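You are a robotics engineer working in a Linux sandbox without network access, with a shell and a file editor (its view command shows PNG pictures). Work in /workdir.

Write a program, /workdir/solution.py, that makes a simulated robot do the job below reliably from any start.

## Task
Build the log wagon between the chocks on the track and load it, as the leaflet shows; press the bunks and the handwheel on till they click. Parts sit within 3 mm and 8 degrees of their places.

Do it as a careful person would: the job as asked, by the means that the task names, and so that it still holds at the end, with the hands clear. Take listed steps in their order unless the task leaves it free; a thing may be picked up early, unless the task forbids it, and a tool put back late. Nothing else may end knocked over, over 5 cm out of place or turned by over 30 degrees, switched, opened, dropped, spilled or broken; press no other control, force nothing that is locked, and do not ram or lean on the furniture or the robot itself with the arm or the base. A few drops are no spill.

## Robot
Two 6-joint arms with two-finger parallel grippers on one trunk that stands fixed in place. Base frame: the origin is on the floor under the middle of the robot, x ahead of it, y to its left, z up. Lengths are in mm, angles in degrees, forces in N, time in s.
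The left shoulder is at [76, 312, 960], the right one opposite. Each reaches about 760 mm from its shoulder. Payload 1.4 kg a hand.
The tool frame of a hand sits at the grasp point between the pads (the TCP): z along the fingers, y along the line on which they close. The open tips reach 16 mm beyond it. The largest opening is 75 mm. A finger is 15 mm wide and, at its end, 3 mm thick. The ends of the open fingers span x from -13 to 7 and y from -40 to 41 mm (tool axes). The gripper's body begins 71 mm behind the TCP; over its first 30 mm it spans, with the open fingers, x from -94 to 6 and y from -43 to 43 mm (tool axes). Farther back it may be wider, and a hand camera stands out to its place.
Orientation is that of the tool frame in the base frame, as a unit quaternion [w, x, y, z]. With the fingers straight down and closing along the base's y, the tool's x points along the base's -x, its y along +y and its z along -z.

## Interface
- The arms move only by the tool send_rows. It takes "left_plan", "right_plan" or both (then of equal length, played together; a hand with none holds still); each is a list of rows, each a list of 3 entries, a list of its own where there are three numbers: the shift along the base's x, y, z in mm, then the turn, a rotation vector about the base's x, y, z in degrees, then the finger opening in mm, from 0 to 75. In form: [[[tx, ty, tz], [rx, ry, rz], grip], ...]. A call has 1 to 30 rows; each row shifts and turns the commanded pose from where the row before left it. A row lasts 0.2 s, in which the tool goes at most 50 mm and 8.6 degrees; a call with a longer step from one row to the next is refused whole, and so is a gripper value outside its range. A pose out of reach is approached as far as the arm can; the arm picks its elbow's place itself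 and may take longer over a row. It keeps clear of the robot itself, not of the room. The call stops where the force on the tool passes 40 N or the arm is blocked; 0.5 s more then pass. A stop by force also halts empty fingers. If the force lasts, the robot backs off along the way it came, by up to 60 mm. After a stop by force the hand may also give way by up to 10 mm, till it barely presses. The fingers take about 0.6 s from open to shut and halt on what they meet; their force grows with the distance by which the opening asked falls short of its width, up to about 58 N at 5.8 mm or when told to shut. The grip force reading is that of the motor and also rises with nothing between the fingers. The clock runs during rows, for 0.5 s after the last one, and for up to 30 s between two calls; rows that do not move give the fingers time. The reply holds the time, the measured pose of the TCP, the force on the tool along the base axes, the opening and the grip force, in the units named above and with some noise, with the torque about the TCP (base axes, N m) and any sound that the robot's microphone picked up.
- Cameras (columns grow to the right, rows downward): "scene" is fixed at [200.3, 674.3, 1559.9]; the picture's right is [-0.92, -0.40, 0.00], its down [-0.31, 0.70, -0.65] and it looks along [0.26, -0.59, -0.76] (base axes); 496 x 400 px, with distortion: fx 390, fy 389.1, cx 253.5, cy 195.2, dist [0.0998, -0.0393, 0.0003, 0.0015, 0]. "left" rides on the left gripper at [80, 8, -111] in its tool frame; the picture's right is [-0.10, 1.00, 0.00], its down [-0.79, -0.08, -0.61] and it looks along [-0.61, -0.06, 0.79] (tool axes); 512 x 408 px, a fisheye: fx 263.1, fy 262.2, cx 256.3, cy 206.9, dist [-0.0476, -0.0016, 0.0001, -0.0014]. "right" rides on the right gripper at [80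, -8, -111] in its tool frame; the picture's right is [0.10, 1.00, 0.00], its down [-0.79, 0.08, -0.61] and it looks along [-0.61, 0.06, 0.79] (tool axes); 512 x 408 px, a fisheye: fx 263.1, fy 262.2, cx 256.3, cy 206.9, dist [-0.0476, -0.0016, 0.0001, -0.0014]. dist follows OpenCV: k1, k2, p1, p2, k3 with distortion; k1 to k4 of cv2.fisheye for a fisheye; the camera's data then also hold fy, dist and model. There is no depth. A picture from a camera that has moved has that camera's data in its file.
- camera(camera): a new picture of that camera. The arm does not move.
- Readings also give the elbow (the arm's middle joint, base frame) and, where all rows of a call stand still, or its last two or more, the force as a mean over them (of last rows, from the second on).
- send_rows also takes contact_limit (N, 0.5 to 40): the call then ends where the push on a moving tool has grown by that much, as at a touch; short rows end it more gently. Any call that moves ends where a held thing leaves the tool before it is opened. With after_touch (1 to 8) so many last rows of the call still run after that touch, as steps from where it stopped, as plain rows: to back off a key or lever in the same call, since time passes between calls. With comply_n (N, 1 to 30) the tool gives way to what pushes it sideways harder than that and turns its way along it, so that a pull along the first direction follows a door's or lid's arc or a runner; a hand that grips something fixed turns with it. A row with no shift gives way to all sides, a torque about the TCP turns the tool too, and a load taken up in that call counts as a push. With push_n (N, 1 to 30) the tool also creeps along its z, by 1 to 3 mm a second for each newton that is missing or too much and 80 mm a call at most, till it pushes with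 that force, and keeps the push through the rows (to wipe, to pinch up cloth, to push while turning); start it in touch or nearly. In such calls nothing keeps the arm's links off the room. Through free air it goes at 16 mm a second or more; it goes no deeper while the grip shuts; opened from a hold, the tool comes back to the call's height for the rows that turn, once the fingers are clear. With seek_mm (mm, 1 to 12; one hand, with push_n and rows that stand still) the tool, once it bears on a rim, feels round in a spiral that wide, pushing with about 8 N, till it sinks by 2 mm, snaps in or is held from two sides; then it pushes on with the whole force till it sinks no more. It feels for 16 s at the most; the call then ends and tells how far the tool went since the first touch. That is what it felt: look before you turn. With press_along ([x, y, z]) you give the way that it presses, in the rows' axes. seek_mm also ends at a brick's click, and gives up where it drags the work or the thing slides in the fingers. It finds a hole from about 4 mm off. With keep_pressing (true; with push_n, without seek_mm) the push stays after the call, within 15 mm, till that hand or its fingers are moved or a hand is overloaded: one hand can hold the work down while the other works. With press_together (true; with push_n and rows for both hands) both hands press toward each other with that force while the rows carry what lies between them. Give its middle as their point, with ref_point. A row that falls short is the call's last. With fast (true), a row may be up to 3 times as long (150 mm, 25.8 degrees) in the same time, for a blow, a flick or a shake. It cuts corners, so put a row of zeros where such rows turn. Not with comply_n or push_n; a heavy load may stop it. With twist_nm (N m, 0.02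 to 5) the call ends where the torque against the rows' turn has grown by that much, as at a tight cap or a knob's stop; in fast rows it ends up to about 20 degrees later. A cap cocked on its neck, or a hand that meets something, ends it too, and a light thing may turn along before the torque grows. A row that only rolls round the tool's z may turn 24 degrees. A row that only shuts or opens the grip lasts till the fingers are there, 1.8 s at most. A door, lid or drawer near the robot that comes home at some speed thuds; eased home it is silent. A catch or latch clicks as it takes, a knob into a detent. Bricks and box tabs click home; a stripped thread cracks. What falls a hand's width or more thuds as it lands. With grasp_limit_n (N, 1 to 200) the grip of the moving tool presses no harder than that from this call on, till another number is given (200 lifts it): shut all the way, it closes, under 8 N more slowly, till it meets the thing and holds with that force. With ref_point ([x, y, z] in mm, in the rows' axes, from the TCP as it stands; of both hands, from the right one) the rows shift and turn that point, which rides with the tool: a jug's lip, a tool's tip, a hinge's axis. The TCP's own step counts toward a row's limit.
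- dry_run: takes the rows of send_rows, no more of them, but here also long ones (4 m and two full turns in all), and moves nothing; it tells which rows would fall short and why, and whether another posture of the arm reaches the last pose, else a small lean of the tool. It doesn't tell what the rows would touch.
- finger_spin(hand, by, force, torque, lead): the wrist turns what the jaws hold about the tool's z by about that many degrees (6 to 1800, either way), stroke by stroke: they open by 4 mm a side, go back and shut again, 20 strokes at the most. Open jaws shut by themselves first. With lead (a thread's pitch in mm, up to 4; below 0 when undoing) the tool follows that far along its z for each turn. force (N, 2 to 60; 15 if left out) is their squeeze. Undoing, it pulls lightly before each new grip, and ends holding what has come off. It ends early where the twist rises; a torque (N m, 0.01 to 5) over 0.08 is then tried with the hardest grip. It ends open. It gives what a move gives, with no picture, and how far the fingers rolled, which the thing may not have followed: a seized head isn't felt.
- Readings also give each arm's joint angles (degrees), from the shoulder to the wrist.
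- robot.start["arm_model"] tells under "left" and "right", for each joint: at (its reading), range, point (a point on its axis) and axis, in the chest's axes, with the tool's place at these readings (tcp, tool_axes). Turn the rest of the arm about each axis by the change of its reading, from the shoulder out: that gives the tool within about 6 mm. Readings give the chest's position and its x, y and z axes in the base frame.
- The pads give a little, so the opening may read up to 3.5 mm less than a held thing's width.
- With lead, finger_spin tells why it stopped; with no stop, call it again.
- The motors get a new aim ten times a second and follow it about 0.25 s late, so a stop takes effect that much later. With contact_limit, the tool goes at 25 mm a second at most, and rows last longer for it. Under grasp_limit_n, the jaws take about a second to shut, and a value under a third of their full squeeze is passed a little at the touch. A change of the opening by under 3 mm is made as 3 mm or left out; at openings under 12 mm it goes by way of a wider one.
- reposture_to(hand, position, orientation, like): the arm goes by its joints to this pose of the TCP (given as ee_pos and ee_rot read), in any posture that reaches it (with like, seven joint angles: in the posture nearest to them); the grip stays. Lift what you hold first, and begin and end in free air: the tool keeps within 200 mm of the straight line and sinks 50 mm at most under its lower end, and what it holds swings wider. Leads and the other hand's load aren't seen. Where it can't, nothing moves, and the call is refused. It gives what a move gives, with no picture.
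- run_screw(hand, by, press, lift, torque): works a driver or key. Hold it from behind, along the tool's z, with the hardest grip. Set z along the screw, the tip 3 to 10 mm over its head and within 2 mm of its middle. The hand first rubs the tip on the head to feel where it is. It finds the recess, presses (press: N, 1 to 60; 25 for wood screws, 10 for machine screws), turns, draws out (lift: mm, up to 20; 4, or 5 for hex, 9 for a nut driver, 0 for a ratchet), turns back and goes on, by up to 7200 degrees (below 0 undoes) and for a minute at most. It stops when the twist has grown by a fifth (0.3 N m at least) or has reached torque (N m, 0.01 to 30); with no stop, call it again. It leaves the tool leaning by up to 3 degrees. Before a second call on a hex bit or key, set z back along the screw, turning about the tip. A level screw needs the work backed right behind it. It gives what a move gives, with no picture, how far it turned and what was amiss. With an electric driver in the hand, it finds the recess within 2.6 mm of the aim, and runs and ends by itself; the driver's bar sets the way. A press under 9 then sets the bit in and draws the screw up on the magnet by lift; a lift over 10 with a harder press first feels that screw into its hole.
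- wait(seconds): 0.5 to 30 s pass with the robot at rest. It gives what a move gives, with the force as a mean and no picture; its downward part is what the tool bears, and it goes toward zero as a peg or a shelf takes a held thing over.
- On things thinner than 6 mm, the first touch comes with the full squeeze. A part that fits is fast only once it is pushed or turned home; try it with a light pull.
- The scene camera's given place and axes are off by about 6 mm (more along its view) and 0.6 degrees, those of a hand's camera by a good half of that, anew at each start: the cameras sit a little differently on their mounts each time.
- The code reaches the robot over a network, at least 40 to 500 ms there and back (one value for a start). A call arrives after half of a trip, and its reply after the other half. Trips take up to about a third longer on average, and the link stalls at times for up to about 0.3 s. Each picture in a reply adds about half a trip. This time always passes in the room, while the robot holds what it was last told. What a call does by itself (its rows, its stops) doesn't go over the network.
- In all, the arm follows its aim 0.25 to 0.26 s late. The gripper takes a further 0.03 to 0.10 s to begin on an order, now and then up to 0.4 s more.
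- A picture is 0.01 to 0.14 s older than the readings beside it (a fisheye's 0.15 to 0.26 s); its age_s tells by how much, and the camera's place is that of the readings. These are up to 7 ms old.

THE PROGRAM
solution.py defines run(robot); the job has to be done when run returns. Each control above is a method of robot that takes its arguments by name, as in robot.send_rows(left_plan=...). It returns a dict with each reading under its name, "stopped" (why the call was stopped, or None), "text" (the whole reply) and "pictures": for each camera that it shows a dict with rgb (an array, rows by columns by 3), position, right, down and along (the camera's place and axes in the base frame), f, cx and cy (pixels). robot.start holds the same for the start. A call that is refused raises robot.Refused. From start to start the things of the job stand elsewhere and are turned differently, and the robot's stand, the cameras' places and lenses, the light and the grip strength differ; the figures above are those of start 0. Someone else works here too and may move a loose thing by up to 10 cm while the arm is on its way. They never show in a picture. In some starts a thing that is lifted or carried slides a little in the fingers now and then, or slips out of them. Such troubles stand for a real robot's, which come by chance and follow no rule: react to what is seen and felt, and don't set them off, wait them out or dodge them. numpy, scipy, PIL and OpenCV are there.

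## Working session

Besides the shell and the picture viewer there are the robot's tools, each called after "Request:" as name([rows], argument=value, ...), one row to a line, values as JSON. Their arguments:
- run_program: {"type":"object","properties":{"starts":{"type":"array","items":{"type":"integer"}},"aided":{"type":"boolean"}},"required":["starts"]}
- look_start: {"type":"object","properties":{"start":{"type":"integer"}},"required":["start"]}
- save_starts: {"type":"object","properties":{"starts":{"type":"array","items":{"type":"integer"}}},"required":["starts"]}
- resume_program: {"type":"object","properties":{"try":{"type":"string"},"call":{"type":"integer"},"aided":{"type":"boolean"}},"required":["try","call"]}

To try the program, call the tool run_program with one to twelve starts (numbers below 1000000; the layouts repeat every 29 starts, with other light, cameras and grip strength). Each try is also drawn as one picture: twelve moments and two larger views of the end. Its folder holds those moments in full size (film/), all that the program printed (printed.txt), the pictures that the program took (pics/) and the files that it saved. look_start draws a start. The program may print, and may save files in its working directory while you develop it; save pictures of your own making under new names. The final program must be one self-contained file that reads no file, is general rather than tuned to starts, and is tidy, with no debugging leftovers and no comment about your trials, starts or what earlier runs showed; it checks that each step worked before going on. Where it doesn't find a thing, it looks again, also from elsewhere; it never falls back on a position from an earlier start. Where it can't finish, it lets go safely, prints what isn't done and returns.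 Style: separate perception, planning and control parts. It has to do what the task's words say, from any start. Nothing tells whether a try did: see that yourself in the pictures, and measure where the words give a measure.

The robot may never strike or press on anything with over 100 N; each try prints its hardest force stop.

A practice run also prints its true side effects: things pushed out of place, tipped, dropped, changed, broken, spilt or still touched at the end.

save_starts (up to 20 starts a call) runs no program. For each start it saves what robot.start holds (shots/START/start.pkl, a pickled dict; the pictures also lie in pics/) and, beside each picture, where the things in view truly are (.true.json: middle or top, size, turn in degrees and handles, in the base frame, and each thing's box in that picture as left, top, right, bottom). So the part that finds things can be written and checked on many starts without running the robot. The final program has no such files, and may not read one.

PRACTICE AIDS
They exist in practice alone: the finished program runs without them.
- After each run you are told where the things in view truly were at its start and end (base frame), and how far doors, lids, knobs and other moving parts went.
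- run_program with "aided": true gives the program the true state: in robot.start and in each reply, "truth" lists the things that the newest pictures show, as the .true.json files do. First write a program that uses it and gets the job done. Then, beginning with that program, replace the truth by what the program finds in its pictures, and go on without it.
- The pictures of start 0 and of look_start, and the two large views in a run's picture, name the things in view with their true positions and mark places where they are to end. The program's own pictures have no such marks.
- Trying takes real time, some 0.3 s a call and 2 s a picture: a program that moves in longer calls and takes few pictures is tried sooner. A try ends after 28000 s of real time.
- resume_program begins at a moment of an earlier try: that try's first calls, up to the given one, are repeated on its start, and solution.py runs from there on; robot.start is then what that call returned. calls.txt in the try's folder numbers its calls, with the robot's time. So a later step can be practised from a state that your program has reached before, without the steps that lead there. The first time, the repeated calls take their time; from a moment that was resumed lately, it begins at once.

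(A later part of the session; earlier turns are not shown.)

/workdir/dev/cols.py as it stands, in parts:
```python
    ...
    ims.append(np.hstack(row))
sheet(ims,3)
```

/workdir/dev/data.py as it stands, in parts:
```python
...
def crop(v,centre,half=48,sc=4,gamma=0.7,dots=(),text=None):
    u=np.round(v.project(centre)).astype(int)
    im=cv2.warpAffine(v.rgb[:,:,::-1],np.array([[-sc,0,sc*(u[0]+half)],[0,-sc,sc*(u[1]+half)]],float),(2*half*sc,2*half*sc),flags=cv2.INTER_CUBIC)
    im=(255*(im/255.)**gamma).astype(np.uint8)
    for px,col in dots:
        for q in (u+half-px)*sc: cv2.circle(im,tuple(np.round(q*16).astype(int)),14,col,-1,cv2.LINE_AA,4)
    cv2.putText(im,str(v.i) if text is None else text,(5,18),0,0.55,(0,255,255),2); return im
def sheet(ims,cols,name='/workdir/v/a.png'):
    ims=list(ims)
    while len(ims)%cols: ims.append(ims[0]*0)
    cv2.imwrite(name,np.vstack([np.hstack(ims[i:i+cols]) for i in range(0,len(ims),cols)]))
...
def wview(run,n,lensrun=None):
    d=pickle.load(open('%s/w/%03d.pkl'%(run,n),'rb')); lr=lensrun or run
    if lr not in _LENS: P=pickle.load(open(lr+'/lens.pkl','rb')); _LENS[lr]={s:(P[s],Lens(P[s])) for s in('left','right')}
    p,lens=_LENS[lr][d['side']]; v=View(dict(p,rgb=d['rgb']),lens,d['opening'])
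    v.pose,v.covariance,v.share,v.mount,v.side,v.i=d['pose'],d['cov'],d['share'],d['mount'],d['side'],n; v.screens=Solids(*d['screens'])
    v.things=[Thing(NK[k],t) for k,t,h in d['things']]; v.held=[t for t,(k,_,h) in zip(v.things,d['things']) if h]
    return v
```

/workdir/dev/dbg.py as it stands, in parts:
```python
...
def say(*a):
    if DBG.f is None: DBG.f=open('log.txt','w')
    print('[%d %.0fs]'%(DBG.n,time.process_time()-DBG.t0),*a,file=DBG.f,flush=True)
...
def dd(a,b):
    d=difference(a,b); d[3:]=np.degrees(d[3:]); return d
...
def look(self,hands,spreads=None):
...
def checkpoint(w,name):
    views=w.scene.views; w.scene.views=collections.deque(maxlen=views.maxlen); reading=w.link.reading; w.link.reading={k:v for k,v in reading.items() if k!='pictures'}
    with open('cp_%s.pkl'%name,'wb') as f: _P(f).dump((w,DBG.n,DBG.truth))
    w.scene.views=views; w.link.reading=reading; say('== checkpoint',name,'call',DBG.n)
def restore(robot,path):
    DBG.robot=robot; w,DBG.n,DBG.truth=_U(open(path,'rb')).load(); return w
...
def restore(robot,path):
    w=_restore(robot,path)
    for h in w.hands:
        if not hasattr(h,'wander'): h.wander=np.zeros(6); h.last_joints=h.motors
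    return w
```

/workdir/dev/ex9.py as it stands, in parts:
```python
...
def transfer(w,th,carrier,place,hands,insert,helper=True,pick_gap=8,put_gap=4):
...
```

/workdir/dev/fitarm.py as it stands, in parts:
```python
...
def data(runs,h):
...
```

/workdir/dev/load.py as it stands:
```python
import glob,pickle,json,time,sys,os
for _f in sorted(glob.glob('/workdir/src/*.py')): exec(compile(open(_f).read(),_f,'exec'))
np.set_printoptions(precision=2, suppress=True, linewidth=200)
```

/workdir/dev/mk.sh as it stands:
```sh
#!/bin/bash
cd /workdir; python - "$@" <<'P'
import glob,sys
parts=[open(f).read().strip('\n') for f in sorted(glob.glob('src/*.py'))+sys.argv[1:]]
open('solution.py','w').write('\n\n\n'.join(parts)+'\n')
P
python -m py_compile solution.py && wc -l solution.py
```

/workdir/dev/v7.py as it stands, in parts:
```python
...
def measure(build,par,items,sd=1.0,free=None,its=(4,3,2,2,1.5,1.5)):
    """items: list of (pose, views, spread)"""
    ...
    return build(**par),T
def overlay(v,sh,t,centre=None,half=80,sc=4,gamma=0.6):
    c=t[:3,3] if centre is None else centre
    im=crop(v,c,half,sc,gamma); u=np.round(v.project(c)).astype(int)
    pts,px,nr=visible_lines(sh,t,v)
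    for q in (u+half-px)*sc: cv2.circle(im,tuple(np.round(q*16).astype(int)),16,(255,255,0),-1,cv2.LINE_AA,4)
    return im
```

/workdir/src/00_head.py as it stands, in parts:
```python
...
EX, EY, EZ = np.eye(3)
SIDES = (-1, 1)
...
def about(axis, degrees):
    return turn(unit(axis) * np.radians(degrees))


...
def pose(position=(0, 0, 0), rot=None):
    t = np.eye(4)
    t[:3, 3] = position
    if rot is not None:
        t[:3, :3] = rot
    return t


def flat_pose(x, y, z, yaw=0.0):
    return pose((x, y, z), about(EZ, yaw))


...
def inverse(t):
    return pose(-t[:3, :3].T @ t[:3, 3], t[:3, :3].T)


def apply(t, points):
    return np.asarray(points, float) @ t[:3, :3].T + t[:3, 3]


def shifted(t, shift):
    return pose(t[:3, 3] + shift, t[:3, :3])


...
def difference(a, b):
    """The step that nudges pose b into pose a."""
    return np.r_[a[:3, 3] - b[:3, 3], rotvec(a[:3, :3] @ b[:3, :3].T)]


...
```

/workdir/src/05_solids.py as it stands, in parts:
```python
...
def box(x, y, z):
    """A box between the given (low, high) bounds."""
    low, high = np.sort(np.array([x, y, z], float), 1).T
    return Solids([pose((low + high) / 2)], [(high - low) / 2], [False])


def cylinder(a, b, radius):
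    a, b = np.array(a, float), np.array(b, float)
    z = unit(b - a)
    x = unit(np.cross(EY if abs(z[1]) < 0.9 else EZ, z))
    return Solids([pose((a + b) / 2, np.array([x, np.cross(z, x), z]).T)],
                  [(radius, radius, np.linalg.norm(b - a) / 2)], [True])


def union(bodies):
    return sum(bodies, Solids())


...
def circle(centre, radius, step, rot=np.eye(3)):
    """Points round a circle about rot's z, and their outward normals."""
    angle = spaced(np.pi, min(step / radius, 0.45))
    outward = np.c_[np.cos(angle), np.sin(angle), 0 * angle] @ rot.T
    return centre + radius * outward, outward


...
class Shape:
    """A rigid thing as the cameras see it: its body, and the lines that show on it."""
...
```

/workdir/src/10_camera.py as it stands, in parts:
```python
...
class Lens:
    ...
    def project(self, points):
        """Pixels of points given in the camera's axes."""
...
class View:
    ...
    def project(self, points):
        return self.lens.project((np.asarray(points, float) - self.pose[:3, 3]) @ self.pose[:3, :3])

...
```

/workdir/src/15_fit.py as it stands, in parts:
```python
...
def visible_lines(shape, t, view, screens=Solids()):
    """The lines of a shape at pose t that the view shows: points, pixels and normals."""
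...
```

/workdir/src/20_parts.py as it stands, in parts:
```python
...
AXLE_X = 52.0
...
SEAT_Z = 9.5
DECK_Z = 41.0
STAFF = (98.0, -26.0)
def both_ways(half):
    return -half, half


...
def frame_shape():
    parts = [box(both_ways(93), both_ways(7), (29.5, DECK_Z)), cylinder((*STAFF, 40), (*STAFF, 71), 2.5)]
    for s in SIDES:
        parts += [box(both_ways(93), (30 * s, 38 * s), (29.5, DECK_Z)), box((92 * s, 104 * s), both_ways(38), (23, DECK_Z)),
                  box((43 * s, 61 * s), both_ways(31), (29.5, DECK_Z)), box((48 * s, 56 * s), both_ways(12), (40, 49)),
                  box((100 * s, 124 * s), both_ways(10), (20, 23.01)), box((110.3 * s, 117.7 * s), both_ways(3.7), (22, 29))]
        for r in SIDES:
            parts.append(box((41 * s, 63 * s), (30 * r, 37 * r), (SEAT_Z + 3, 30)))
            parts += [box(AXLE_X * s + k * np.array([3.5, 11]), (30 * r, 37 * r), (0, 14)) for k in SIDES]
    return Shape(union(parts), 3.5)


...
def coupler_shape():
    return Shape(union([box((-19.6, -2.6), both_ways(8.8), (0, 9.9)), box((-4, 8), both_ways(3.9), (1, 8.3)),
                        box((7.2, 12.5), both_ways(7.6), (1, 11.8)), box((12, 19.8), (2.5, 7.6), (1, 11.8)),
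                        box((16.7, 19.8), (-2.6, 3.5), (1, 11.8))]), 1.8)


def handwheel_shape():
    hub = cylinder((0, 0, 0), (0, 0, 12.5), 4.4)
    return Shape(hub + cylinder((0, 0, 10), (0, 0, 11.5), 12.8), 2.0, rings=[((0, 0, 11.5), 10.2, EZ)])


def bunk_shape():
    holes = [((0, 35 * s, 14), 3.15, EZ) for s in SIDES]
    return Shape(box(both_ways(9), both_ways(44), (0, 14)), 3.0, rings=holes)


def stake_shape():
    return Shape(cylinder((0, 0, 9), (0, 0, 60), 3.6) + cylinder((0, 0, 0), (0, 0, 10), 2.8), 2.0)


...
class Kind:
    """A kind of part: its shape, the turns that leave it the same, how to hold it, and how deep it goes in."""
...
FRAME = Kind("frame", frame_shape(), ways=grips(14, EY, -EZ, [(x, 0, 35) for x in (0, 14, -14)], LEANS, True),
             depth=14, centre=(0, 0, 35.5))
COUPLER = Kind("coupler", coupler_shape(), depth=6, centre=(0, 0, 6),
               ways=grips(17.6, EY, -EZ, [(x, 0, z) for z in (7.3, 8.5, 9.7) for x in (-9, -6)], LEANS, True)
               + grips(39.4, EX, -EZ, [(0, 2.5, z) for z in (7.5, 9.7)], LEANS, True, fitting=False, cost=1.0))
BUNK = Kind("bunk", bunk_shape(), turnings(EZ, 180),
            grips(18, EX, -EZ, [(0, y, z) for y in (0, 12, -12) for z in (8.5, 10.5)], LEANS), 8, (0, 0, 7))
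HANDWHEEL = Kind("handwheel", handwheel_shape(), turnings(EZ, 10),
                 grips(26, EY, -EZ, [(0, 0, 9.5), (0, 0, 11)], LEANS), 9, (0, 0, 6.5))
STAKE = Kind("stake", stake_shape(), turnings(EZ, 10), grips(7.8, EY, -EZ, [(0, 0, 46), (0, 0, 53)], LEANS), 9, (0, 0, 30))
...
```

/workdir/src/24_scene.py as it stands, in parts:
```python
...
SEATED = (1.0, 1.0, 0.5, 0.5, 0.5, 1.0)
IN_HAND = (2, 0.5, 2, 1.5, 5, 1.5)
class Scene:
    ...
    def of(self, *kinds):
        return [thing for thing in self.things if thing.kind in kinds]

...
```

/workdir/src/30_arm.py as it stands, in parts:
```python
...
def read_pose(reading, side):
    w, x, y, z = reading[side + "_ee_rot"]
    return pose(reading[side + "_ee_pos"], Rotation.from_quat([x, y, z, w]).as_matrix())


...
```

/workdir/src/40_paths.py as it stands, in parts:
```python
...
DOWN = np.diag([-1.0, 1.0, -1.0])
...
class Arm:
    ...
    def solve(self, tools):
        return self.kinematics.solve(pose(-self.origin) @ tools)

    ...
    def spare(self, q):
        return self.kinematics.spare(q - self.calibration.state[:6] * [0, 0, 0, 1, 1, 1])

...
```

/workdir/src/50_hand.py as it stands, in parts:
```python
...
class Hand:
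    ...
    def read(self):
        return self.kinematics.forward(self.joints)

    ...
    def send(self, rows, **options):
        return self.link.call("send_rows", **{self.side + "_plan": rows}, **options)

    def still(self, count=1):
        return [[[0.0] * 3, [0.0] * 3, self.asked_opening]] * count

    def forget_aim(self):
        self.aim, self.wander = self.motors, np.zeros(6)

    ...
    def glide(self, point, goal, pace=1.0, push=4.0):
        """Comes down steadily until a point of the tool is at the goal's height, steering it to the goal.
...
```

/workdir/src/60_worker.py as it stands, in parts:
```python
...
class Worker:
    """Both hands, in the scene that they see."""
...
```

```bash
cd /workdir; grep -E "VIEW|Trace|Error" runs/024_start4/log.txt; cat > /tmp/a.py <<'P'
exec(open('/workdir/dev/data.py').read())
import re
ims=[]
for l in open('runs/024_start4/log.txt'):
    m=re.match(r'\[(\d+) .*VIEW (\(.*\))',l)
    if not m: continue
    v=wview('runs/024_start4',int(m[1])); th=[t for t in v.things if t.kind is FRAME][0]
    ims.append(crop(v,apply(th.pose,eval(m[2])),half=36,sc=5,gamma=0.55,dots=[(visible_lines(th.kind.shape,th.pose,v)[1],(0,255,255))]))
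sheet(ims,4)
P
rm v/a.png; python /tmp/a.py
```

```text
[240 0s] VIEW (98, -26, 68) 12 0 92.2786078237525
[242 1s] VIEW (98, -26, 68) 20 55 95.00421303892146
[244 1s] VIEW (98, -26, 68) 20 -55 93.59526735628505
[246 2s] VIEW (98, -26, 68) 55 0 95.35563033536523
[248 2s] VIEW (114, 0, 27) 12 0 94.79432757717602
[250 2s] VIEW (114, 0, 27) 20 55 94.12087594253795
[252 3s] VIEW (114, 0, 27) 20 -55 95.5622919027009
[254 3s] VIEW (114, 0, 27) 55 0 95.07176647790355
[256 3s] VIEW (52, 0, 47) 12 0 95.94926916758098
[258 4s] VIEW (52, 0, 47) 20 55 94.00332347672186
[260 4s] VIEW (52, 0, 47) 20 -55 94.54185816226041
[262 5s] VIEW (52, 0, 47) 55 0 96.78234879121382
[266 5s] VIEW (-114, 0, 27) 12 0 94.15826335790045
[268 5s] VIEW (-114, 0, 27) 20 55 93.79123005953944
[270 6s] VIEW (-114, 0, 27) 20 -55 97.56531161879856
[272 6s] VIEW (-114, 0, 27) 55 0 94.26474960238336
[274 7s] VIEW (-52, 0, 47) 12 0 95.30719613979653
[276 7s] VIEW (-52, 0, 47) 20 55 94.36318867849454
[278 7s] VIEW (-52, 0, 47) 20 -55 95.56004374204876
[280 8s] VIEW (-52, 0, 47) 55 0 96.52259776055924
```

View /workdir/v/a.png

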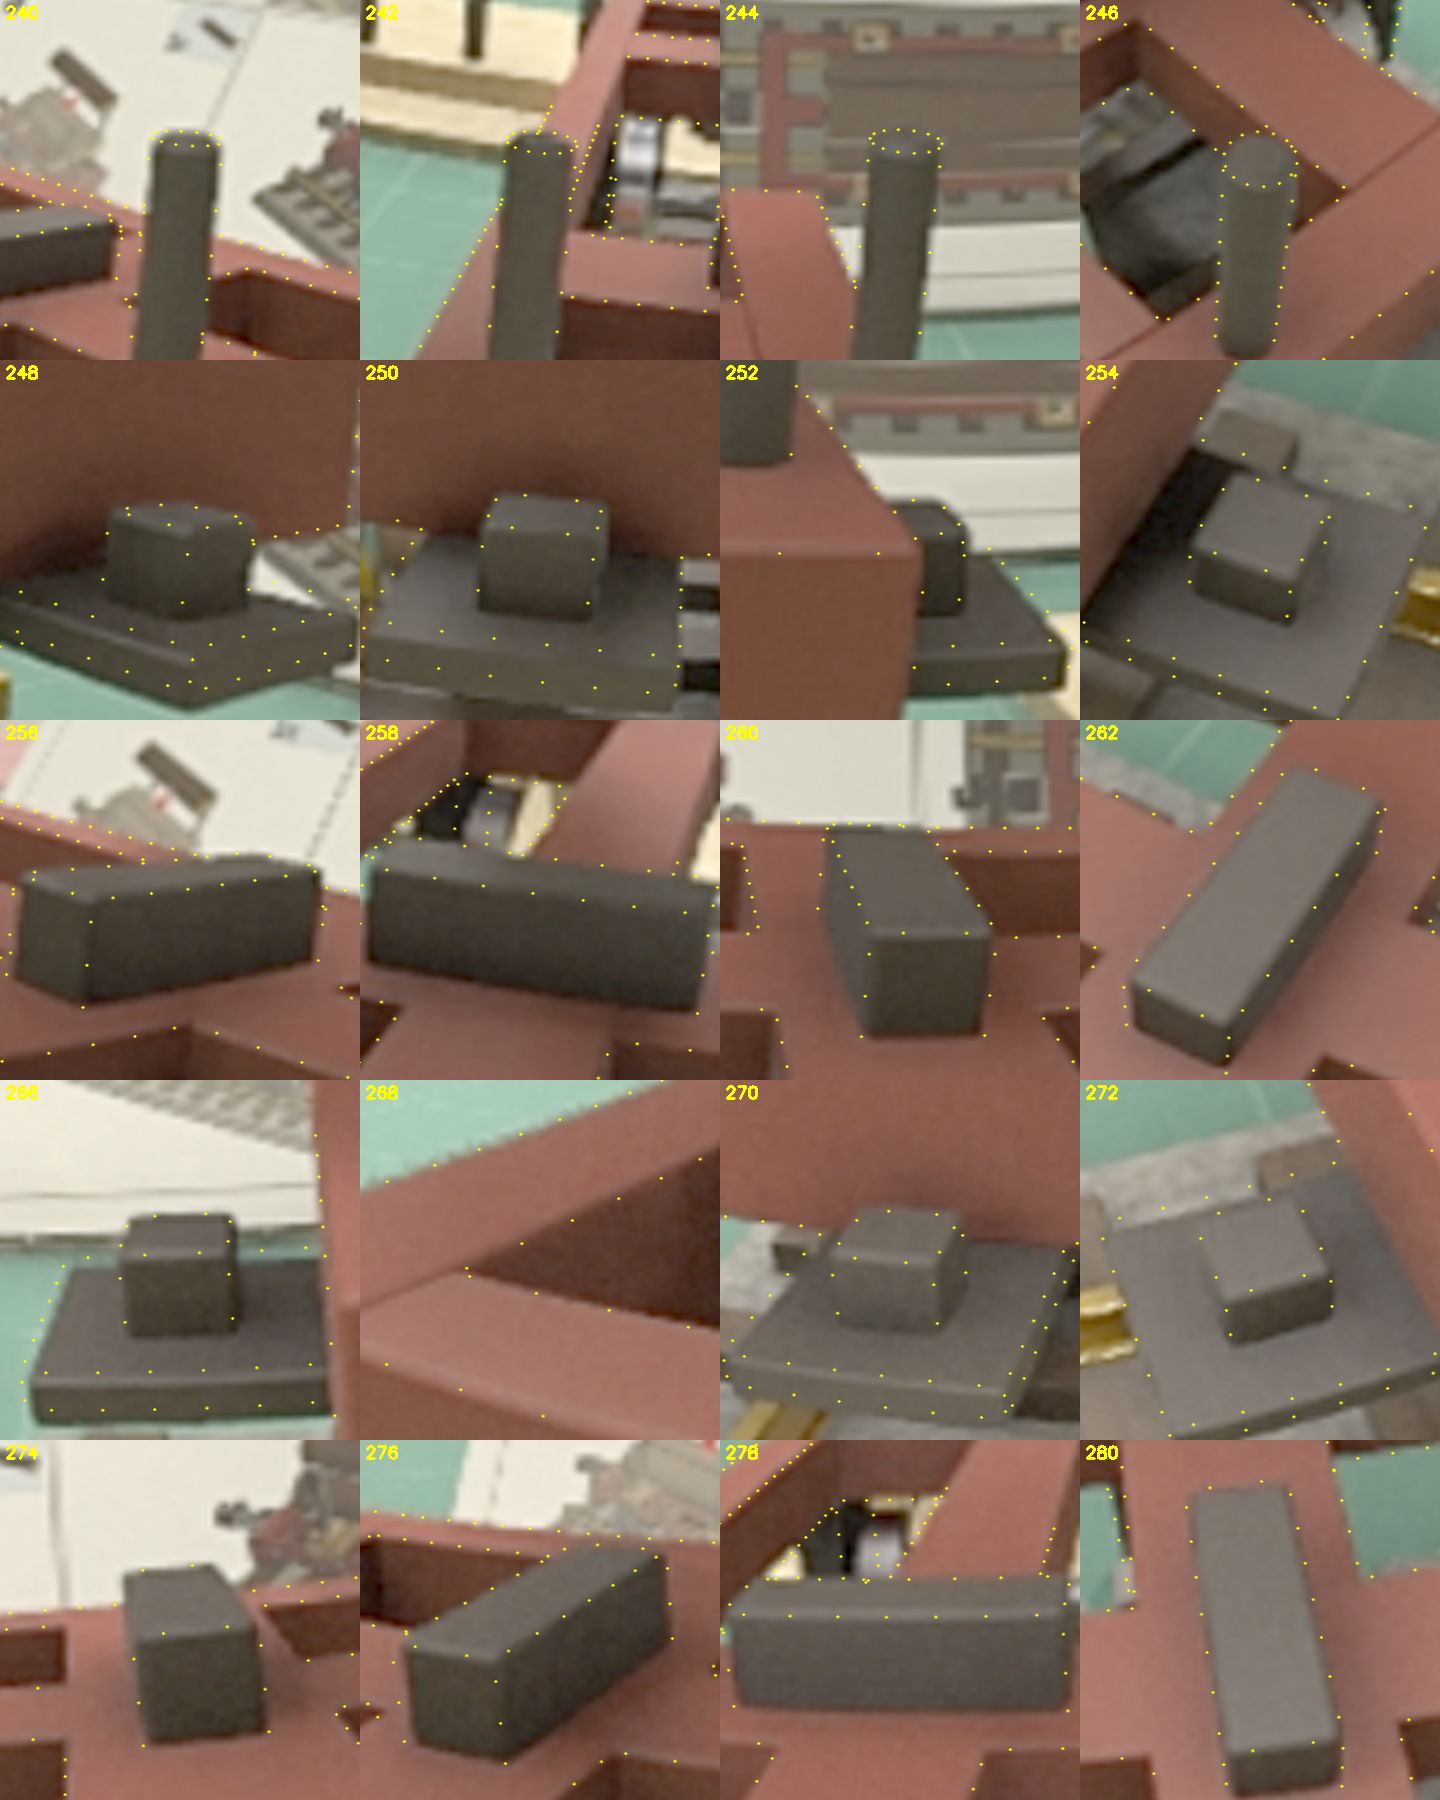

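```bash
cd /workdir; sed -n 18,54p dev/v7.py > /tmp/meas.txt; python - <<'P'
s=open('/tmp/meas.txt').read()
i=s.index('def overlay') if 'def overlay' in s else len(s)
open('/workdir/dev/meas.py','w').write("exec(open('/workdir/dev/data.py').read())\n"+s[:i])
P
tail -12 dev/meas.py; cat > /tmp/a.py <<'P'
exec(open('/workdir/dev/meas.py').read())
import re
items=[]
for l in open('runs/024_start4/log.txt'):
    m=re.match(r'\[(\d+) .*VIEW (\(.*\))',l)
    if not m: continue
    v=wview('runs/024_start4',int(m[1])); th=[t for t in v.things if t.kind is FRAME][0]
    items.append((th.pose,[v],[.7,.7,.7,.3,.3,.3]))
def frame(tw,tl,tz,tx,pw,px,pz,p0,p1,ph,pe,sr,sx,sy,sz,sp,si,so,e0,e1,ez,bz,c0,c1):
    parts = [box(both_ways(93), both_ways(sp), (bz, DECK_Z)), cylinder((sx,sy, 40), (sx,sy, sz), sr)]
    for s in SIDES:
        parts += [box(both_ways(93), (si * s, so * s), (bz, DECK_Z)), box((e0 * s, e1 * s), both_ways(so), (ez, DECK_Z)),
                  box((c0 * s, c1 * s), both_ways(31), (bz, DECK_Z)), box(((tx-tw) * s, (tx+tw) * s), both_ways(tl), (40, tz)),
                  box((100 * s, pe * s), both_ways(ph), (p0, p1)), box(((px-pw) * s, (px+pw) * s), both_ways(pw), (21, pz))]
        for r in SIDES:
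            parts.append(box((41 * s, 63 * s), (30 * r, 37 * r), (SEAT_Z + 3, 30)))
            parts += [box(AXLE_X * s + k * np.array([3.5, 11]), (30 * r, 37 * r), (0, 14)) for k in SIDES]
    return Shape(union(parts), 1.7)
par=dict(tw=3.5,tl=12,tz=49,tx=52,pw=3.5,px=114,pz=29,p0=19.3,p1=22.6,ph=10,pe=124,sr=2.3,sx=98,sy=-26,sz=71,sp=7,si=30,so=38,e0=92,e1=104,ez=23,bz=29.5,c0=43,c1=61)
sh,T=measure(frame,par,items,sd=0.7,its=(3,2.5,2,1.5,1.5))
P
time python /tmp/a.py
```

```text
        P=np.zeros((n,n)); P[:len(names),:len(names)]=np.eye(len(names))/sd**2; pull=np.zeros(n); pull[:len(names)]=[(par0[k]-par[k])/sd**2 for k in names]
        for a,it in enumerate(items):
            s=slice(len(names)+6*a,len(names)+6*a+6); P[s,s]=spread_prior(it[2]); pull[s]=P[s,s]@difference(it[0],T[a])
        st=np.zeros(n)
        for w in(reach,.5*reach,.3*reach):
            ww=W/(1+((E-J@st)/w)**2)**2; H=J.T@(J*ww[:,None])+P; st=np.linalg.solve(H,J.T@(ww*E)+pull)
        for k,nm in enumerate(names): par[nm]+=st[k]
        for a in range(len(items)): T[a]=nudged(T[a],st[len(names)+6*a:len(names)+6*a+6])
    s=np.sqrt(np.diag(np.linalg.inv(H)))
    print(' '.join('%s=%.2f(%.2f)'%(k,par[k],s[i]) for i,k in enumerate(names)))
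    for t in T: print('  pose',t[:3,3],'yaw %.1f'%yaw_of(t),'tilt %.1f'%np.degrees(np.arccos(min(1,t[2,2]))))
    return build(**par),T
tw=3.86(0.03) tl=11.87(0.04) tz=48.96(0.03) tx=52.13(0.05) pw=3.79(0.05) px=114.34(0.10) pz=28.93(0.08) p0=18.52(0.07) p1=21.96(0.06) ph=9.95(0.04) pe=124.25(0.10) sr=2.47(0.02) sx=98.36(0.07) sy=-26.03(0.05) sz=70.67(0.07) sp=7.00(0.02) si=30.09(0.03) so=37.99(0.03) e0=92.39(0.06) e1=104.13(0.07) ez=22.55(0.05) bz=29.72(0.02) c0=43.08(0.05) c1=61.11(0.05)
  pose [422.6   97.18 774.79] yaw -90.1 tilt 0.2
  pose [422.82  97.08 774.42] yaw -90.0 tilt 0.1
  pose [422.81  97.12 774.8 ] yaw -90.1 tilt 0.1
  pose [422.66  97.24 774.32] yaw -90.0 tilt 0.1
  pose [422.65  97.32 774.96] yaw -90.2 tilt 0.3
  pose [422.78  97.21 774.64] yaw -90.0 tilt 0.1
  pose [421.86  96.96 773.98] yaw -89.4 tilt 0.2
  pose [421.92  97.35 774.6 ] yaw -89.9 tilt 0.1
  pose [422.56  98.11 774.69] yaw -89.9 tilt 0.3
  pose [422.73  97.05 774.68] yaw -90.0 tilt 0.1
  pose [423.94  97.32 775.21] yaw -89.6 tilt 0.6
  pose [422.12  96.92 774.52] yaw -89.9 tilt 0.1
  pose [421.66  95.99 774.59] yaw -90.4 tilt 0.1
  pose [422.33  96.73 774.61] yaw -90.1 tilt 0.2
  pose [422.2   96.35 774.44] yaw -90.2 tilt 0.0
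  pose [422.35  96.39 774.74] yaw -90.0 tilt 0.3
  pose [423.45  96.13 774.6 ] yaw -89.8 tilt 0.2
  pose [422.57  97.06 775.  ] yaw -90.0 tilt 0.2
  pose [422.65  97.31 774.38] yaw -90.0 tilt 0.2
  pose [422.4   96.85 774.02] yaw -90.1 tilt 0.1
real	0m24.767s
user	0m24.712s
sys	0m0.892s
```

```bash
cd /workdir; sed -n 87,153p src/05_solids.py; cat > /tmp/a.py <<'P'
exec(open('/workdir/dev/meas.py').read())
def top(v,kind): return max([t for t in v.things if t.kind is kind],key=lambda t:t.pose[2,3])
def items(run,ns,kind,spread=[1.5,1.5,1.5,3,3,3]):
    out=[]
    for n in ns:
        v=wview(run,n); out.append((top(v,kind).pose,[v],spread))
    return out
ims=[]
def show(sh,T,it,c,half,sc):
    for t,(_,(v,),_) in zip(T,it): ims.append(crop(v,apply(t,c),half=half,sc=sc,dots=[(visible_lines(sh,t,v)[1],(0,0,255))]))
def coupler(a,b,w,h,nw,n0,n1,h0,h1,hw,e,k,k2,k3,hh,hz,sx,sw):
    return Shape(union([box((a,b),(-w,w),(0,h)),box((b-1,h0+1),(-nw,nw),(n0,n1)),box((h0,h1),(-hw,hw),(hz,hh)),box((h1-1,e),(k,hw),(hz,hh)),box((k2,e),(k3,k+1),(hz,hh)),box((sx-sw,sx+sw),(-sw,sw),(-0.15,1))]),1.5)
par=dict(a=-19.8,b=-2.4,w=8.8,h=9.9,nw=3.9,n0=0.3,n1=8.3,h0=7.2,h1=12.5,hw=7.6,e=19.8,k=2.5,k2=16.7,k3=-2.6,hh=11.8,hz=0.3,sx=-11,sw=4)
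it=items('runs/022_start4',(249,252,253,255,256,258,259),COUPLER)
sh,T=measure(coupler,par,it,sd=0.7,free=[k for k in par if k not in('a','e')],its=(3,3,2,2,1.5,1.5)); show(sh,T[1:5],it[1:5],(0,0,5),50,3)
def stake(r,p,z0,z1,tr): return Shape(cylinder((0,0,z1),(0,0,60),r)+cylinder((0,0,z0),(0,0,z1+1),p)+cylinder((0,0,0),(0,0,3),tr),1.5)
it=items('runs/023_start4',(249,252,253,255,256,258,259,262,264),STAKE,[2,2,2,5,5,5])
sh,T=measure(stake,dict(r=3.6,p=2.8,z0=1.2,z1=10,tr=1.7),it,sd=0.7,its=(4,3,3,2,2,1.5,1.5)); show(sh,[T[i] for i in(1,2,4,8)],[it[i] for i in(1,2,4,8)],(0,0,22),50,3)
def wheel(R,r,z0,z1,hr,tr,tz): return Shape(cylinder((0,0,0),(0,0,z0+0.5),hr)+cylinder((0,0,z0),(0,0,z1),R)+cylinder((0,0,z1-1),(0,0,tz),tr),1.5,rings=[((0,0,z1),r,EZ)])
it=items('runs/023_start4',(295,298,305,308,309,311,312,314,320,322,347),HANDWHEEL,[2,2,2,5,5,5])
sh,T=measure(wheel,dict(R=12.6,r=10.2,z0=9,z1=11.7,hr=4.4,tr=3.4,tz=13),it,sd=0.7,its=(3,3,2,2,1.5,1.5)); show(sh,[T[i] for i in(0,2,4,6)],[it[i] for i in(0,2,4,6)],(0,0,7),25,6)
def bunk(w,L,h,hy,hr,mw,ml): return Shape(box((-w,w),(-L,L),(0,h))+box((-mw,mw),(-ml,ml),(-0.15,1)),2,rings=[((0,s*hy,h),hr,EZ) for s in(-1,1)])
it=items('runs/023_start4',(360,363,364,366,367,369,370,373),BUNK)
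sh,T=measure(bunk,dict(w=9,L=44,h=14,hy=35,hr=3.15,mw=3.7,ml=12),it,sd=0.7,free=('w','h','hy','hr','mw','ml'),its=(3,3,2,2,1.5,1.5)); show(sh,[T[i] for i in(0,2,4,6)],[it[i] for i in(0,2,4,6)],(0,0,7),75,2)
sheet(ims,4)
P
rm v/a.png; python /tmp/a.py | grep -v pose
```

```text
def sharp_edges(body, step):
    """Points on the solids' sharp edges, each with the normals of its two faces."""
    found = []
    for t, half, is_round in zip(body.poses, body.halves, body.round):
        axes = t[:3, :3].T
        for sign in (-1, 1) if is_round else ():
            points, outward = circle(t[:3, 3] + sign * half[2] * axes[2], half[0], step, t[:3, :3])
            found.append(np.stack(np.broadcast_arrays(points, outward, sign * axes[2]), 1))
        for k, a, b in () if is_round else itertools.product(range(3), (-1, 1), (-1, 1)):
            i, j = (k + 1) % 3, (k + 2) % 3
            points = t[:3, 3] + a * half[i] * axes[i] + b * half[j] * axes[j] + np.outer(spaced(half[k], step), axes[k])
            found.append(np.stack(np.broadcast_arrays(points, a * axes[i], b * axes[j]), 1))
    return np.concatenate(found)


def thinned(points, count):
    """So many of the points, spread evenly."""
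    chosen, room = [], np.linalg.norm(points - points.mean(0), axis=1) + 1e3
    for _ in range(min(count, len(points))):
        chosen.append(points[room.argmax()])
        room = np.minimum(room, np.linalg.norm(points - chosen[-1], axis=1))
    return np.array(chosen)


class Shape:
    """A rigid thing as the cameras see it: its body, and the lines that show on it."""

    def __init__(self, body, step=3.0, drawn=None, rings=()):
        self.body, self.step = body, step
        self.drawn = body if drawn is None else drawn
        edges = sharp_edges(self.drawn, step)
        point, one, other = edges.transpose(1, 0, 2)
        free = [body.distance(point + 0.3 * (a * one + b * other)) > 0 for a, b in ((1, -1), (-1, 1), (1, 1))]
        self.kept = (free[0] == free[1]) & free[2]
        edges = edges[self.kept]
        lines = [np.stack([edges[:, 0], np.cross(edges[:, 1], edges[:, 2]), edges[:, 1], edges[:, 2]], 1)]
        for centre, radius, normal in rings:
            rot = cylinder((0, 0, 0), normal, 1).poses[0, :3, :3]
            points, outward = circle(np.array(centre, float), radius, step / 2, rot)
            lines.append(np.stack(np.broadcast_arrays(points, np.cross(rot[:, 2], outward), rot[:, 2], rot[:, 2]), 1))
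        self.lines = np.concatenate(lines)
        self.hull = sharp_edges(body, 8.0)[:, 0]
        shafts = [t[:3, 3] + np.outer(spaced(half[2], 10), t[:3, 2]) + side * half[0] * t[:3, k]
                  for t, half in zip(body.poses[body.round], body.halves[body.round]) for k in (0, 1) for side in SIDES]
        self.skin = thinned(np.concatenate([self.hull, *shafts]), 90)

    def outline(self, eye):
        """Points and directions of the lines that the eye (given in the shape's axes) sees."""
        points, tangents, one, other = self.lines.transpose(1, 0, 2)
        sight = unit(eye - points)
        facing = np.maximum((sight * one).sum(1), (sight * other).sum(1)) > 0.1
        points, tangents = [points[facing]], [tangents[facing]]
        for t, half in zip(self.drawn.poses[self.drawn.round], self.drawn.halves[self.drawn.round]):
            x, y, _ = (eye - t[:3, 3]) @ t[:3, :3]
            if half[2] < 1.5 or np.hypot(x, y) < 1.5 * half[0]:
                continue
            along = spaced(half[2], self.step)
            for side in (-1, 1):
                angle = np.arctan2(y, x) + side * np.arccos(half[0] / np.hypot(x, y))
                rim = t[:3, 3] + half[0] * (np.cos(angle) * t[:3, 0] + np.sin(angle) * t[:3, 1])
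                points.append(rim + np.outer(along, t[:3, 2]))
                tangents.append(np.tile(t[:3, 2], (len(along), 1)))
        points, tangents = np.concatenate(points), np.concatenate(tangents)
        seen = ~self.body.hides(points, eye) & (np.abs((unit(eye - points) * tangents).sum(1)) < 0.95)
        return points[seen], tangents[seen]


b=-3.01(0.19) w=8.88(0.08) h=9.12(0.26) nw=3.91(0.12) n0=0.24(0.28) n1=8.17(0.40) h0=7.53(0.17) h1=12.31(0.17) hw=7.68(0.11) k=2.54(0.22) k2=16.83(0.22) k3=-2.48(0.17) hh=11.87(0.26) hz=0.48(0.31) sx=-11.00(0.70) sw=4.00(0.70)
r=3.78(0.04) p=2.99(0.07) z0=0.90(0.26) z1=9.57(0.28) tr=2.52(0.13)
R=12.22(0.09) r=9.92(0.06) z0=9.89(0.16) z1=11.96(0.13) hr=4.97(0.08) tr=3.61(0.10) tz=12.97(0.16)
w=8.89(0.05) h=14.20(0.16) hy=35.22(0.11) hr=3.13(0.05) mw=3.70(0.70) ml=12.00(0.70)
```

View /workdir/v/a.png

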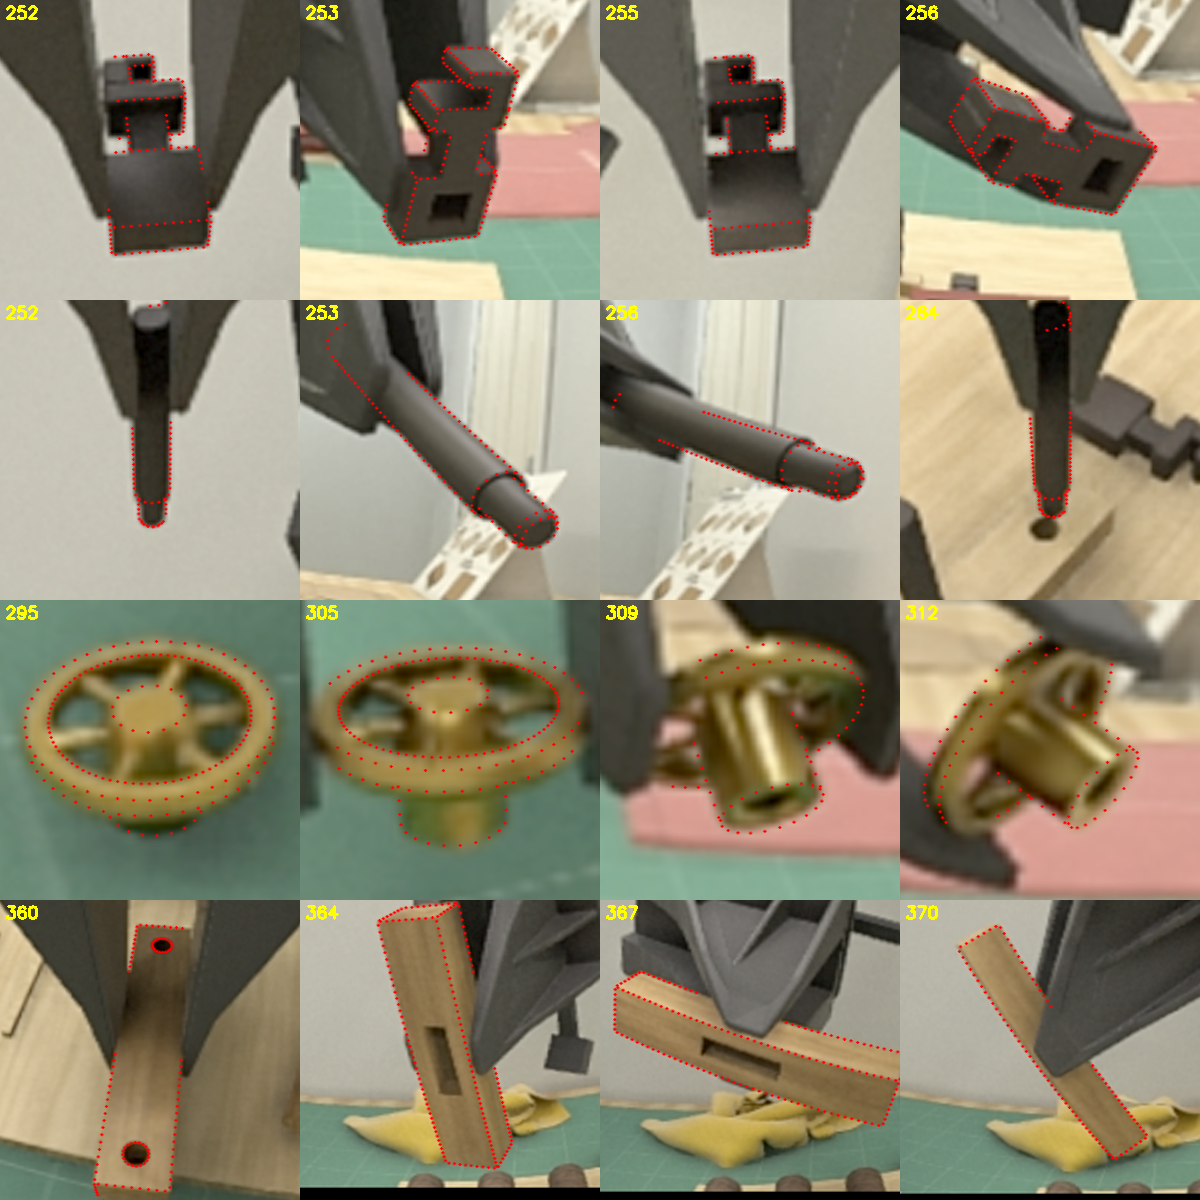

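```bash
cd /workdir; python - <<'P'
s=open('/tmp/a.py').read()
s=s.replace("ims.append(crop(v,apply(t,c),half=half,sc=sc,dots=[(visible_lines(sh,t,v)[1],(0,0,255))]))","""
        if v.i not in (253,256,364,367,309,312) or c[2]==22: continue
        c0=-11 if c[2]==5 else 0; H=16 if v.i>360 else 10
        g=(np.arange(400)-199.5)/200*H; X,Y=np.meshgrid(g+c0,g); px=v.project(apply(t,np.stack([X,Y,0*X],-1).reshape(-1,3))).reshape(400,400,2).astype(np.float32)
        im=cv2.remap(v.rgb[:,:,::-1],px[...,0],px[...,1],cv2.INTER_CUBIC); im=(255*(im/255.)**0.6).astype(np.uint8)
        for a in range(-H,H+1):
            for b in range(-H,H+1): cv2.circle(im,(int(200+a*200/H),int(200+b*200/H)),2 if a%4==0 and b%4==0 else 0,(0,255,255),-1)
        ims.append(im)""").replace("sheet(ims,4)","sheet(ims,3)")
open('/tmp/a.py','w').write(s)
P
rm v/a.png; python /tmp/a.py | grep -v pose
```

```text
b=-3.01(0.19) w=8.88(0.08) h=9.12(0.26) nw=3.91(0.12) n0=0.24(0.28) n1=8.17(0.40) h0=7.53(0.17) h1=12.31(0.17) hw=7.68(0.11) k=2.54(0.22) k2=16.83(0.22) k3=-2.48(0.17) hh=11.87(0.26) hz=0.48(0.31) sx=-11.00(0.70) sw=4.00(0.70)
r=3.78(0.04) p=2.99(0.07) z0=0.90(0.26) z1=9.57(0.28) tr=2.52(0.13)
R=12.22(0.09) r=9.92(0.06) z0=9.89(0.16) z1=11.96(0.13) hr=4.97(0.08) tr=3.61(0.10) tz=12.97(0.16)
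w=8.89(0.05) h=14.20(0.16) hy=35.22(0.11) hr=3.13(0.05) mw=3.70(0.70) ml=12.00(0.70)
```

View /workdir/v/a.png

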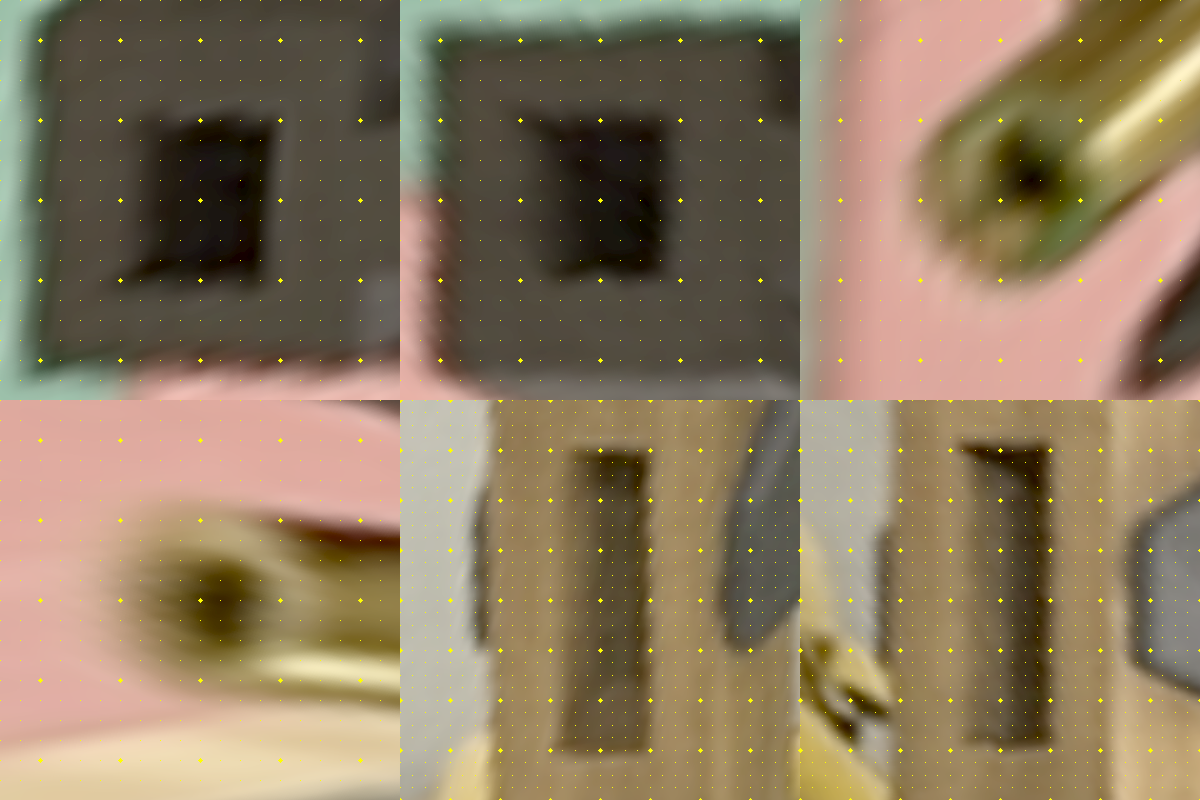

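```bash
cd /workdir; python - <<'P'
s=open('src/20_parts.py').read()
s=s.replace("box((92 * s, 104 * s), both_ways(38), (23, DECK_Z))","box((92.2 * s, 104 * s), both_ways(38), (22.6, DECK_Z))")
s=s.replace("box((48 * s, 56 * s), both_ways(12), (40, 49))","box((48.1 * s, 55.9 * s), both_ways(11.9), (40, 49))")
s=s.replace("box((100 * s, 124 * s), both_ways(10), (20, 23.01)), box((110.3 * s, 117.7 * s), both_ways(3.7), (22, 29))","box((100 * s, 124 * s), both_ways(10), (18.6, 22)), box((110.2 * s, 117.8 * s), both_ways(3.8), (21, 29))")
s=s.replace("cylinder((*STAFF, 40), (*STAFF, 71), 2.5)","cylinder((*STAFF, 40), (*STAFF, 70.8), 2.5)")
s=s.replace('''[box((-19.6, -2.6), both_ways(8.8), (0, 9.9)), box((-4, 8), both_ways(3.9), (1, 8.3)),
                        box((7.2, 12.5), both_ways(7.6), (1, 11.8)), box((12, 19.8), (2.5, 7.6), (1, 11.8)),
                        box((16.7, 19.8), (-2.6, 3.5), (1, 11.8))]''','''[box((-19.7, -2.8), both_ways(8.85), (0, 9.6)), box((-4, 8), both_ways(3.9), (0.2, 8.2)),
                        box((7.4, 12.4), both_ways(7.65), (0.3, 11.8)), box((12, 19.8), (2.5, 7.65), (0.3, 11.8)),
                        box((16.8, 19.8), (-2.5, 3.5), (0.3, 11.8))]''')
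s=s.replace('''    hub = cylinder((0, 0, 0), (0, 0, 12.5), 4.4)
    return Shape(hub + cylinder((0, 0, 10), (0, 0, 11.5), 12.8), 2.0, rings=[((0, 0, 11.5), 10.2, EZ)])''','''    hub = cylinder((0, 0, 0), (0, 0, 10.5), 4.8) + cylinder((0, 0, 11), (0, 0, 13), 3.6)
    return Shape(hub + cylinder((0, 0, 9.9), (0, 0, 12), 12.5), 2.0, rings=[((0, 0, 12), 10.1, EZ)])''')
s=s.replace("cylinder((0, 0, 9), (0, 0, 60), 3.6) + cylinder((0, 0, 0), (0, 0, 10), 2.8)","cylinder((0, 0, 9.2), (0, 0, 60), 3.7) + cylinder((0, 0, 0.3), (0, 0, 10), 2.85)")
s=s.replace("box(both_ways(9), both_ways(44), (0, 14)), 3.0","box(both_ways(8.9), both_ways(43.9), (0, 14)), 3.0")
s=s.replace("COUPLER = Kind(\"coupler\", coupler_shape(), depth=6","COUPLER = Kind(\"coupler\", coupler_shape(), depth=7")
open('src/20_parts.py','w').write(s)
P
cat > dev/ex15.py <<'P'
def start(robot,cp='/workdir/runs/015_start4/cp_frame.pkl'):
    w=restore(robot,cp); w.link.reading=robot.start
    import shutil; shutil.copy('/workdir/runs/015_start4/lens.pkl','.')
    for b in w.scene.of(BUNK):
        if b.pose[2,2]<0: b.pose=b.pose@pose((0,0,14),about(EY,180))
    return w
def rel(hand,carrier,place): return dd(inverse(carrier.pose)@hand.held.pose,place)
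def seekin(w,hand,carrier,place,eyes,force=25):
    th=hand.held; goal=(carrier.pose@place)[:3,3]
    say('   left',hand.glide(th.own[:3,3],goal,1.0,push=3),hand.force,rel(hand,carrier,place))
    w.look(eyes,{th:IN_HAND,carrier:SEATED}); say('rel',rel(hand,carrier,place))
    r=hand.send(hand.still(3),push_n=force,seek_mm=3,press_along=[0,0,-1]); hand.forget_aim(); say('seek',rel(hand,carrier,place),hand.force,r['text'][-600:])
    w.look(eyes,{th:IN_HAND,carrier:SEATED}); say('rel',rel(hand,carrier,place))
P
cat > /tmp/main.py <<'P'
def run(robot):
    w=start(robot); S=w.scene; L,R=w.hands; F=S.of(FRAME)[0]
    try:
        for b,x in zip(S.of(BUNK),(-52,52)):
            transfer(w,b,F,flat_pose(x,0,41),[R],seekin)
        checkpoint(w,'bunks')
    except Exception: say(traceback.format_exc())
P
dev/mk.sh dev/dbg.py dev/surv.py dev/ex9.py dev/ex15.py /tmp/main.py
```

```text
1981 solution.py
```

Request:
resume_program(try="015_start4", call=236)

```text
start 4: the program ran to its end; ended at 367 s after 3 calls; force stops 0; side effects: none; picture: runs/025_start4/film.png
truly, at the start (base frame, mm): wheelset middle [292.0, -56.0, 764.0], turned 33.0 degrees; wheelset middle [310.0, -160.0, 768.0], turned -88.0 degrees; wagon frame middle [401.0, 402.0, 785.0], turned -5.0 degrees; knuckle coupler middle [426.0, 312.0, 756.0], turned -95.0 degrees; knuckle coupler middle [490.0, 286.0, 756.0], turned -42.0 degrees; stake middle [272.0, 325.0, 783.0], turned -95.0 degrees; stake middle [309.0, 321.0, 783.0], turned -95.0 degrees; stake middle [346.0, 318.0, 783.0], turned -95.0 degrees; stake middle [383.0, 315.0, 783.0], turned -95.0 degrees; log middle [506.0, -169.0, 765.0], turned -88.0 degrees; log middle [450.0, -170.0, 765.0], turned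 -88.0 degrees; log middle [394.0, -172.0, 765.0], turned -88.0 degrees; log bunk middle [272.0, -230.0, 757.0], turned 98.0 degrees; log bunk middle [313.0, -292.0, 755.0], turned 78.0 degrees; brake handwheel middle [627.0, 332.0, 748.0], turned -155.0 degrees; chocked track middle [435.0, 100.0, 758.0], turned -90.0 degrees
truly, at the end (base frame, mm): wheelset middle [435.0, 152.0, 784.0], turned -90.0 degrees; wheelset middle [435.0, 48.0, 784.0], turned -90.0 degrees; wagon frame middle [436.0, 100.0, 810.0], turned -90.0 degrees; knuckle coupler middle [426.0, 312.0, 756.0], turned -95.0 degrees; knuckle coupler middle [490.0, 286.0, 756.0], turned -42.0 degrees; stake middle [272.0, 325.0, 783.0], turned -95.0 degrees; stake middle [309.0, 321.0, 783.0], turned -95.0 degrees; stake middle [346.0, 318.0, 783.0], turned -95.0 degrees; stake middle [383.0, 315.0, 783.0], turned -95.0 degrees; log middle [506.0, -169.0, 765.0], turned -88.0 degrees; log middle [450.0, -170.0, 765.0], turned -88.0 degrees; log middle [394.0, -172.0, 765.0], turned -88.0 degrees; log bunk middle [272.0, -230.0, 757.0], turned 98.0 degrees; log bunk middle [313.0, -292.0, 755.0], turned 78.0 degrees; wheel and log board middle [392.0, -172.0, 748.0], turned -88.0 degrees; wagon frame board middle [398.0, 362.0, 752.0], turned -95.0 degrees
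```

```bash
cd /workdir; grep -v "  look" runs/025_start4/log.txt | cut -c1-260
```

```text
[236 0s] TRANSFER bunk right cost 5.24 [ 0.57  0.06 -0.82] [ 0.58 -0.   -0.81]
[239 0s]    >> send_rows {} None right hand out of reach, approached as far as the arm can: row 11 (row 11: the arm would meet the robot's body; short by 3.0 mm and 0.0 degrees) / right joints allow a turn about the tool's z of: [0.0, -150.0]
[239 0s] Traceback (most recent call last):
  File "solution.py", line 1979, in run
    transfer(w,b,F,flat_pose(x,0,41),[R],seekin)
    ~~~~~~~~^^^^^^^^^^^^^^^^^^^^^^^^^^^^^^^^^^^^
  File "solution.py", line 1946, in transfer
    hand,tr=fetch(w,th,carrier,place,hands,pick_gap,put_gap)
            ~~~~~^^^^^^^^^^^^^^^^^^^^^^^^^^^^^^^^^^^^^^^^^^^
  File "solution.py", line 1943, in fetch
    w.park(w.other(hand)); w.take(hand,th,tr.take); say('held',hand.opening)
                           ~~~~~~^^^^^^^^^^^^^^^^^
  File "solution.py", line 1789, in take
    self.go(hand, hand.arm.solve(tool_at(HOVER)))
    ~~~~~~~^^^^^^^^^^^^^^^^^^^^^^^^^^^^^^^^^^^^^^
  File "solution.py", line 1766, in go
    raise Trouble(f"the {hand.side} arm was stopped on its way")
<run_path>.Trouble: the right arm was stopped on its way
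```

```bash
cd /workdir; cat > /tmp/main.py <<'P'
def run(robot):
    w=Worker(robot); rng=np.random.default_rng(0); out=[]
    for h,s in((w.right,-1),(w.left,1)):
        now=read_pose(robot.start,h.side); n=0
        while n<(130 if s<0 else 30):
            T=pose((430,s*rng.uniform(-200,420),rng.choice([760,830,900,980])),about(EZ,-s*rng.uniform(-50,70))@about(EY,-rng.uniform(0,75))@DOWN)
            Ts=[shifted(T,-10*k*EX) for k in range(28)]; q=h.kinematics.solve(np.array(Ts)); sp=h.kinematics.spare(q)
            if sp[0]<3: continue
            n+=1; d=difference(T,now); rows=[[d[:3].tolist(),np.degrees(d[3:]).tolist(),40]]+[[[-10,0,0],[0,0,0],40]]*27
            try: t=robot.dry_run(**{h.side+'_plan':rows})['text']
            except robot.Refused as e: t='REF '+str(e)
            out.append((h.side,T,t,sp))
            if n<6: say(t[:700])
    pickle.dump(out,open('probe.pkl','wb'))
P
dev/mk.sh dev/dbg.py /tmp/main.py
```

```text
1924 solution.py
```

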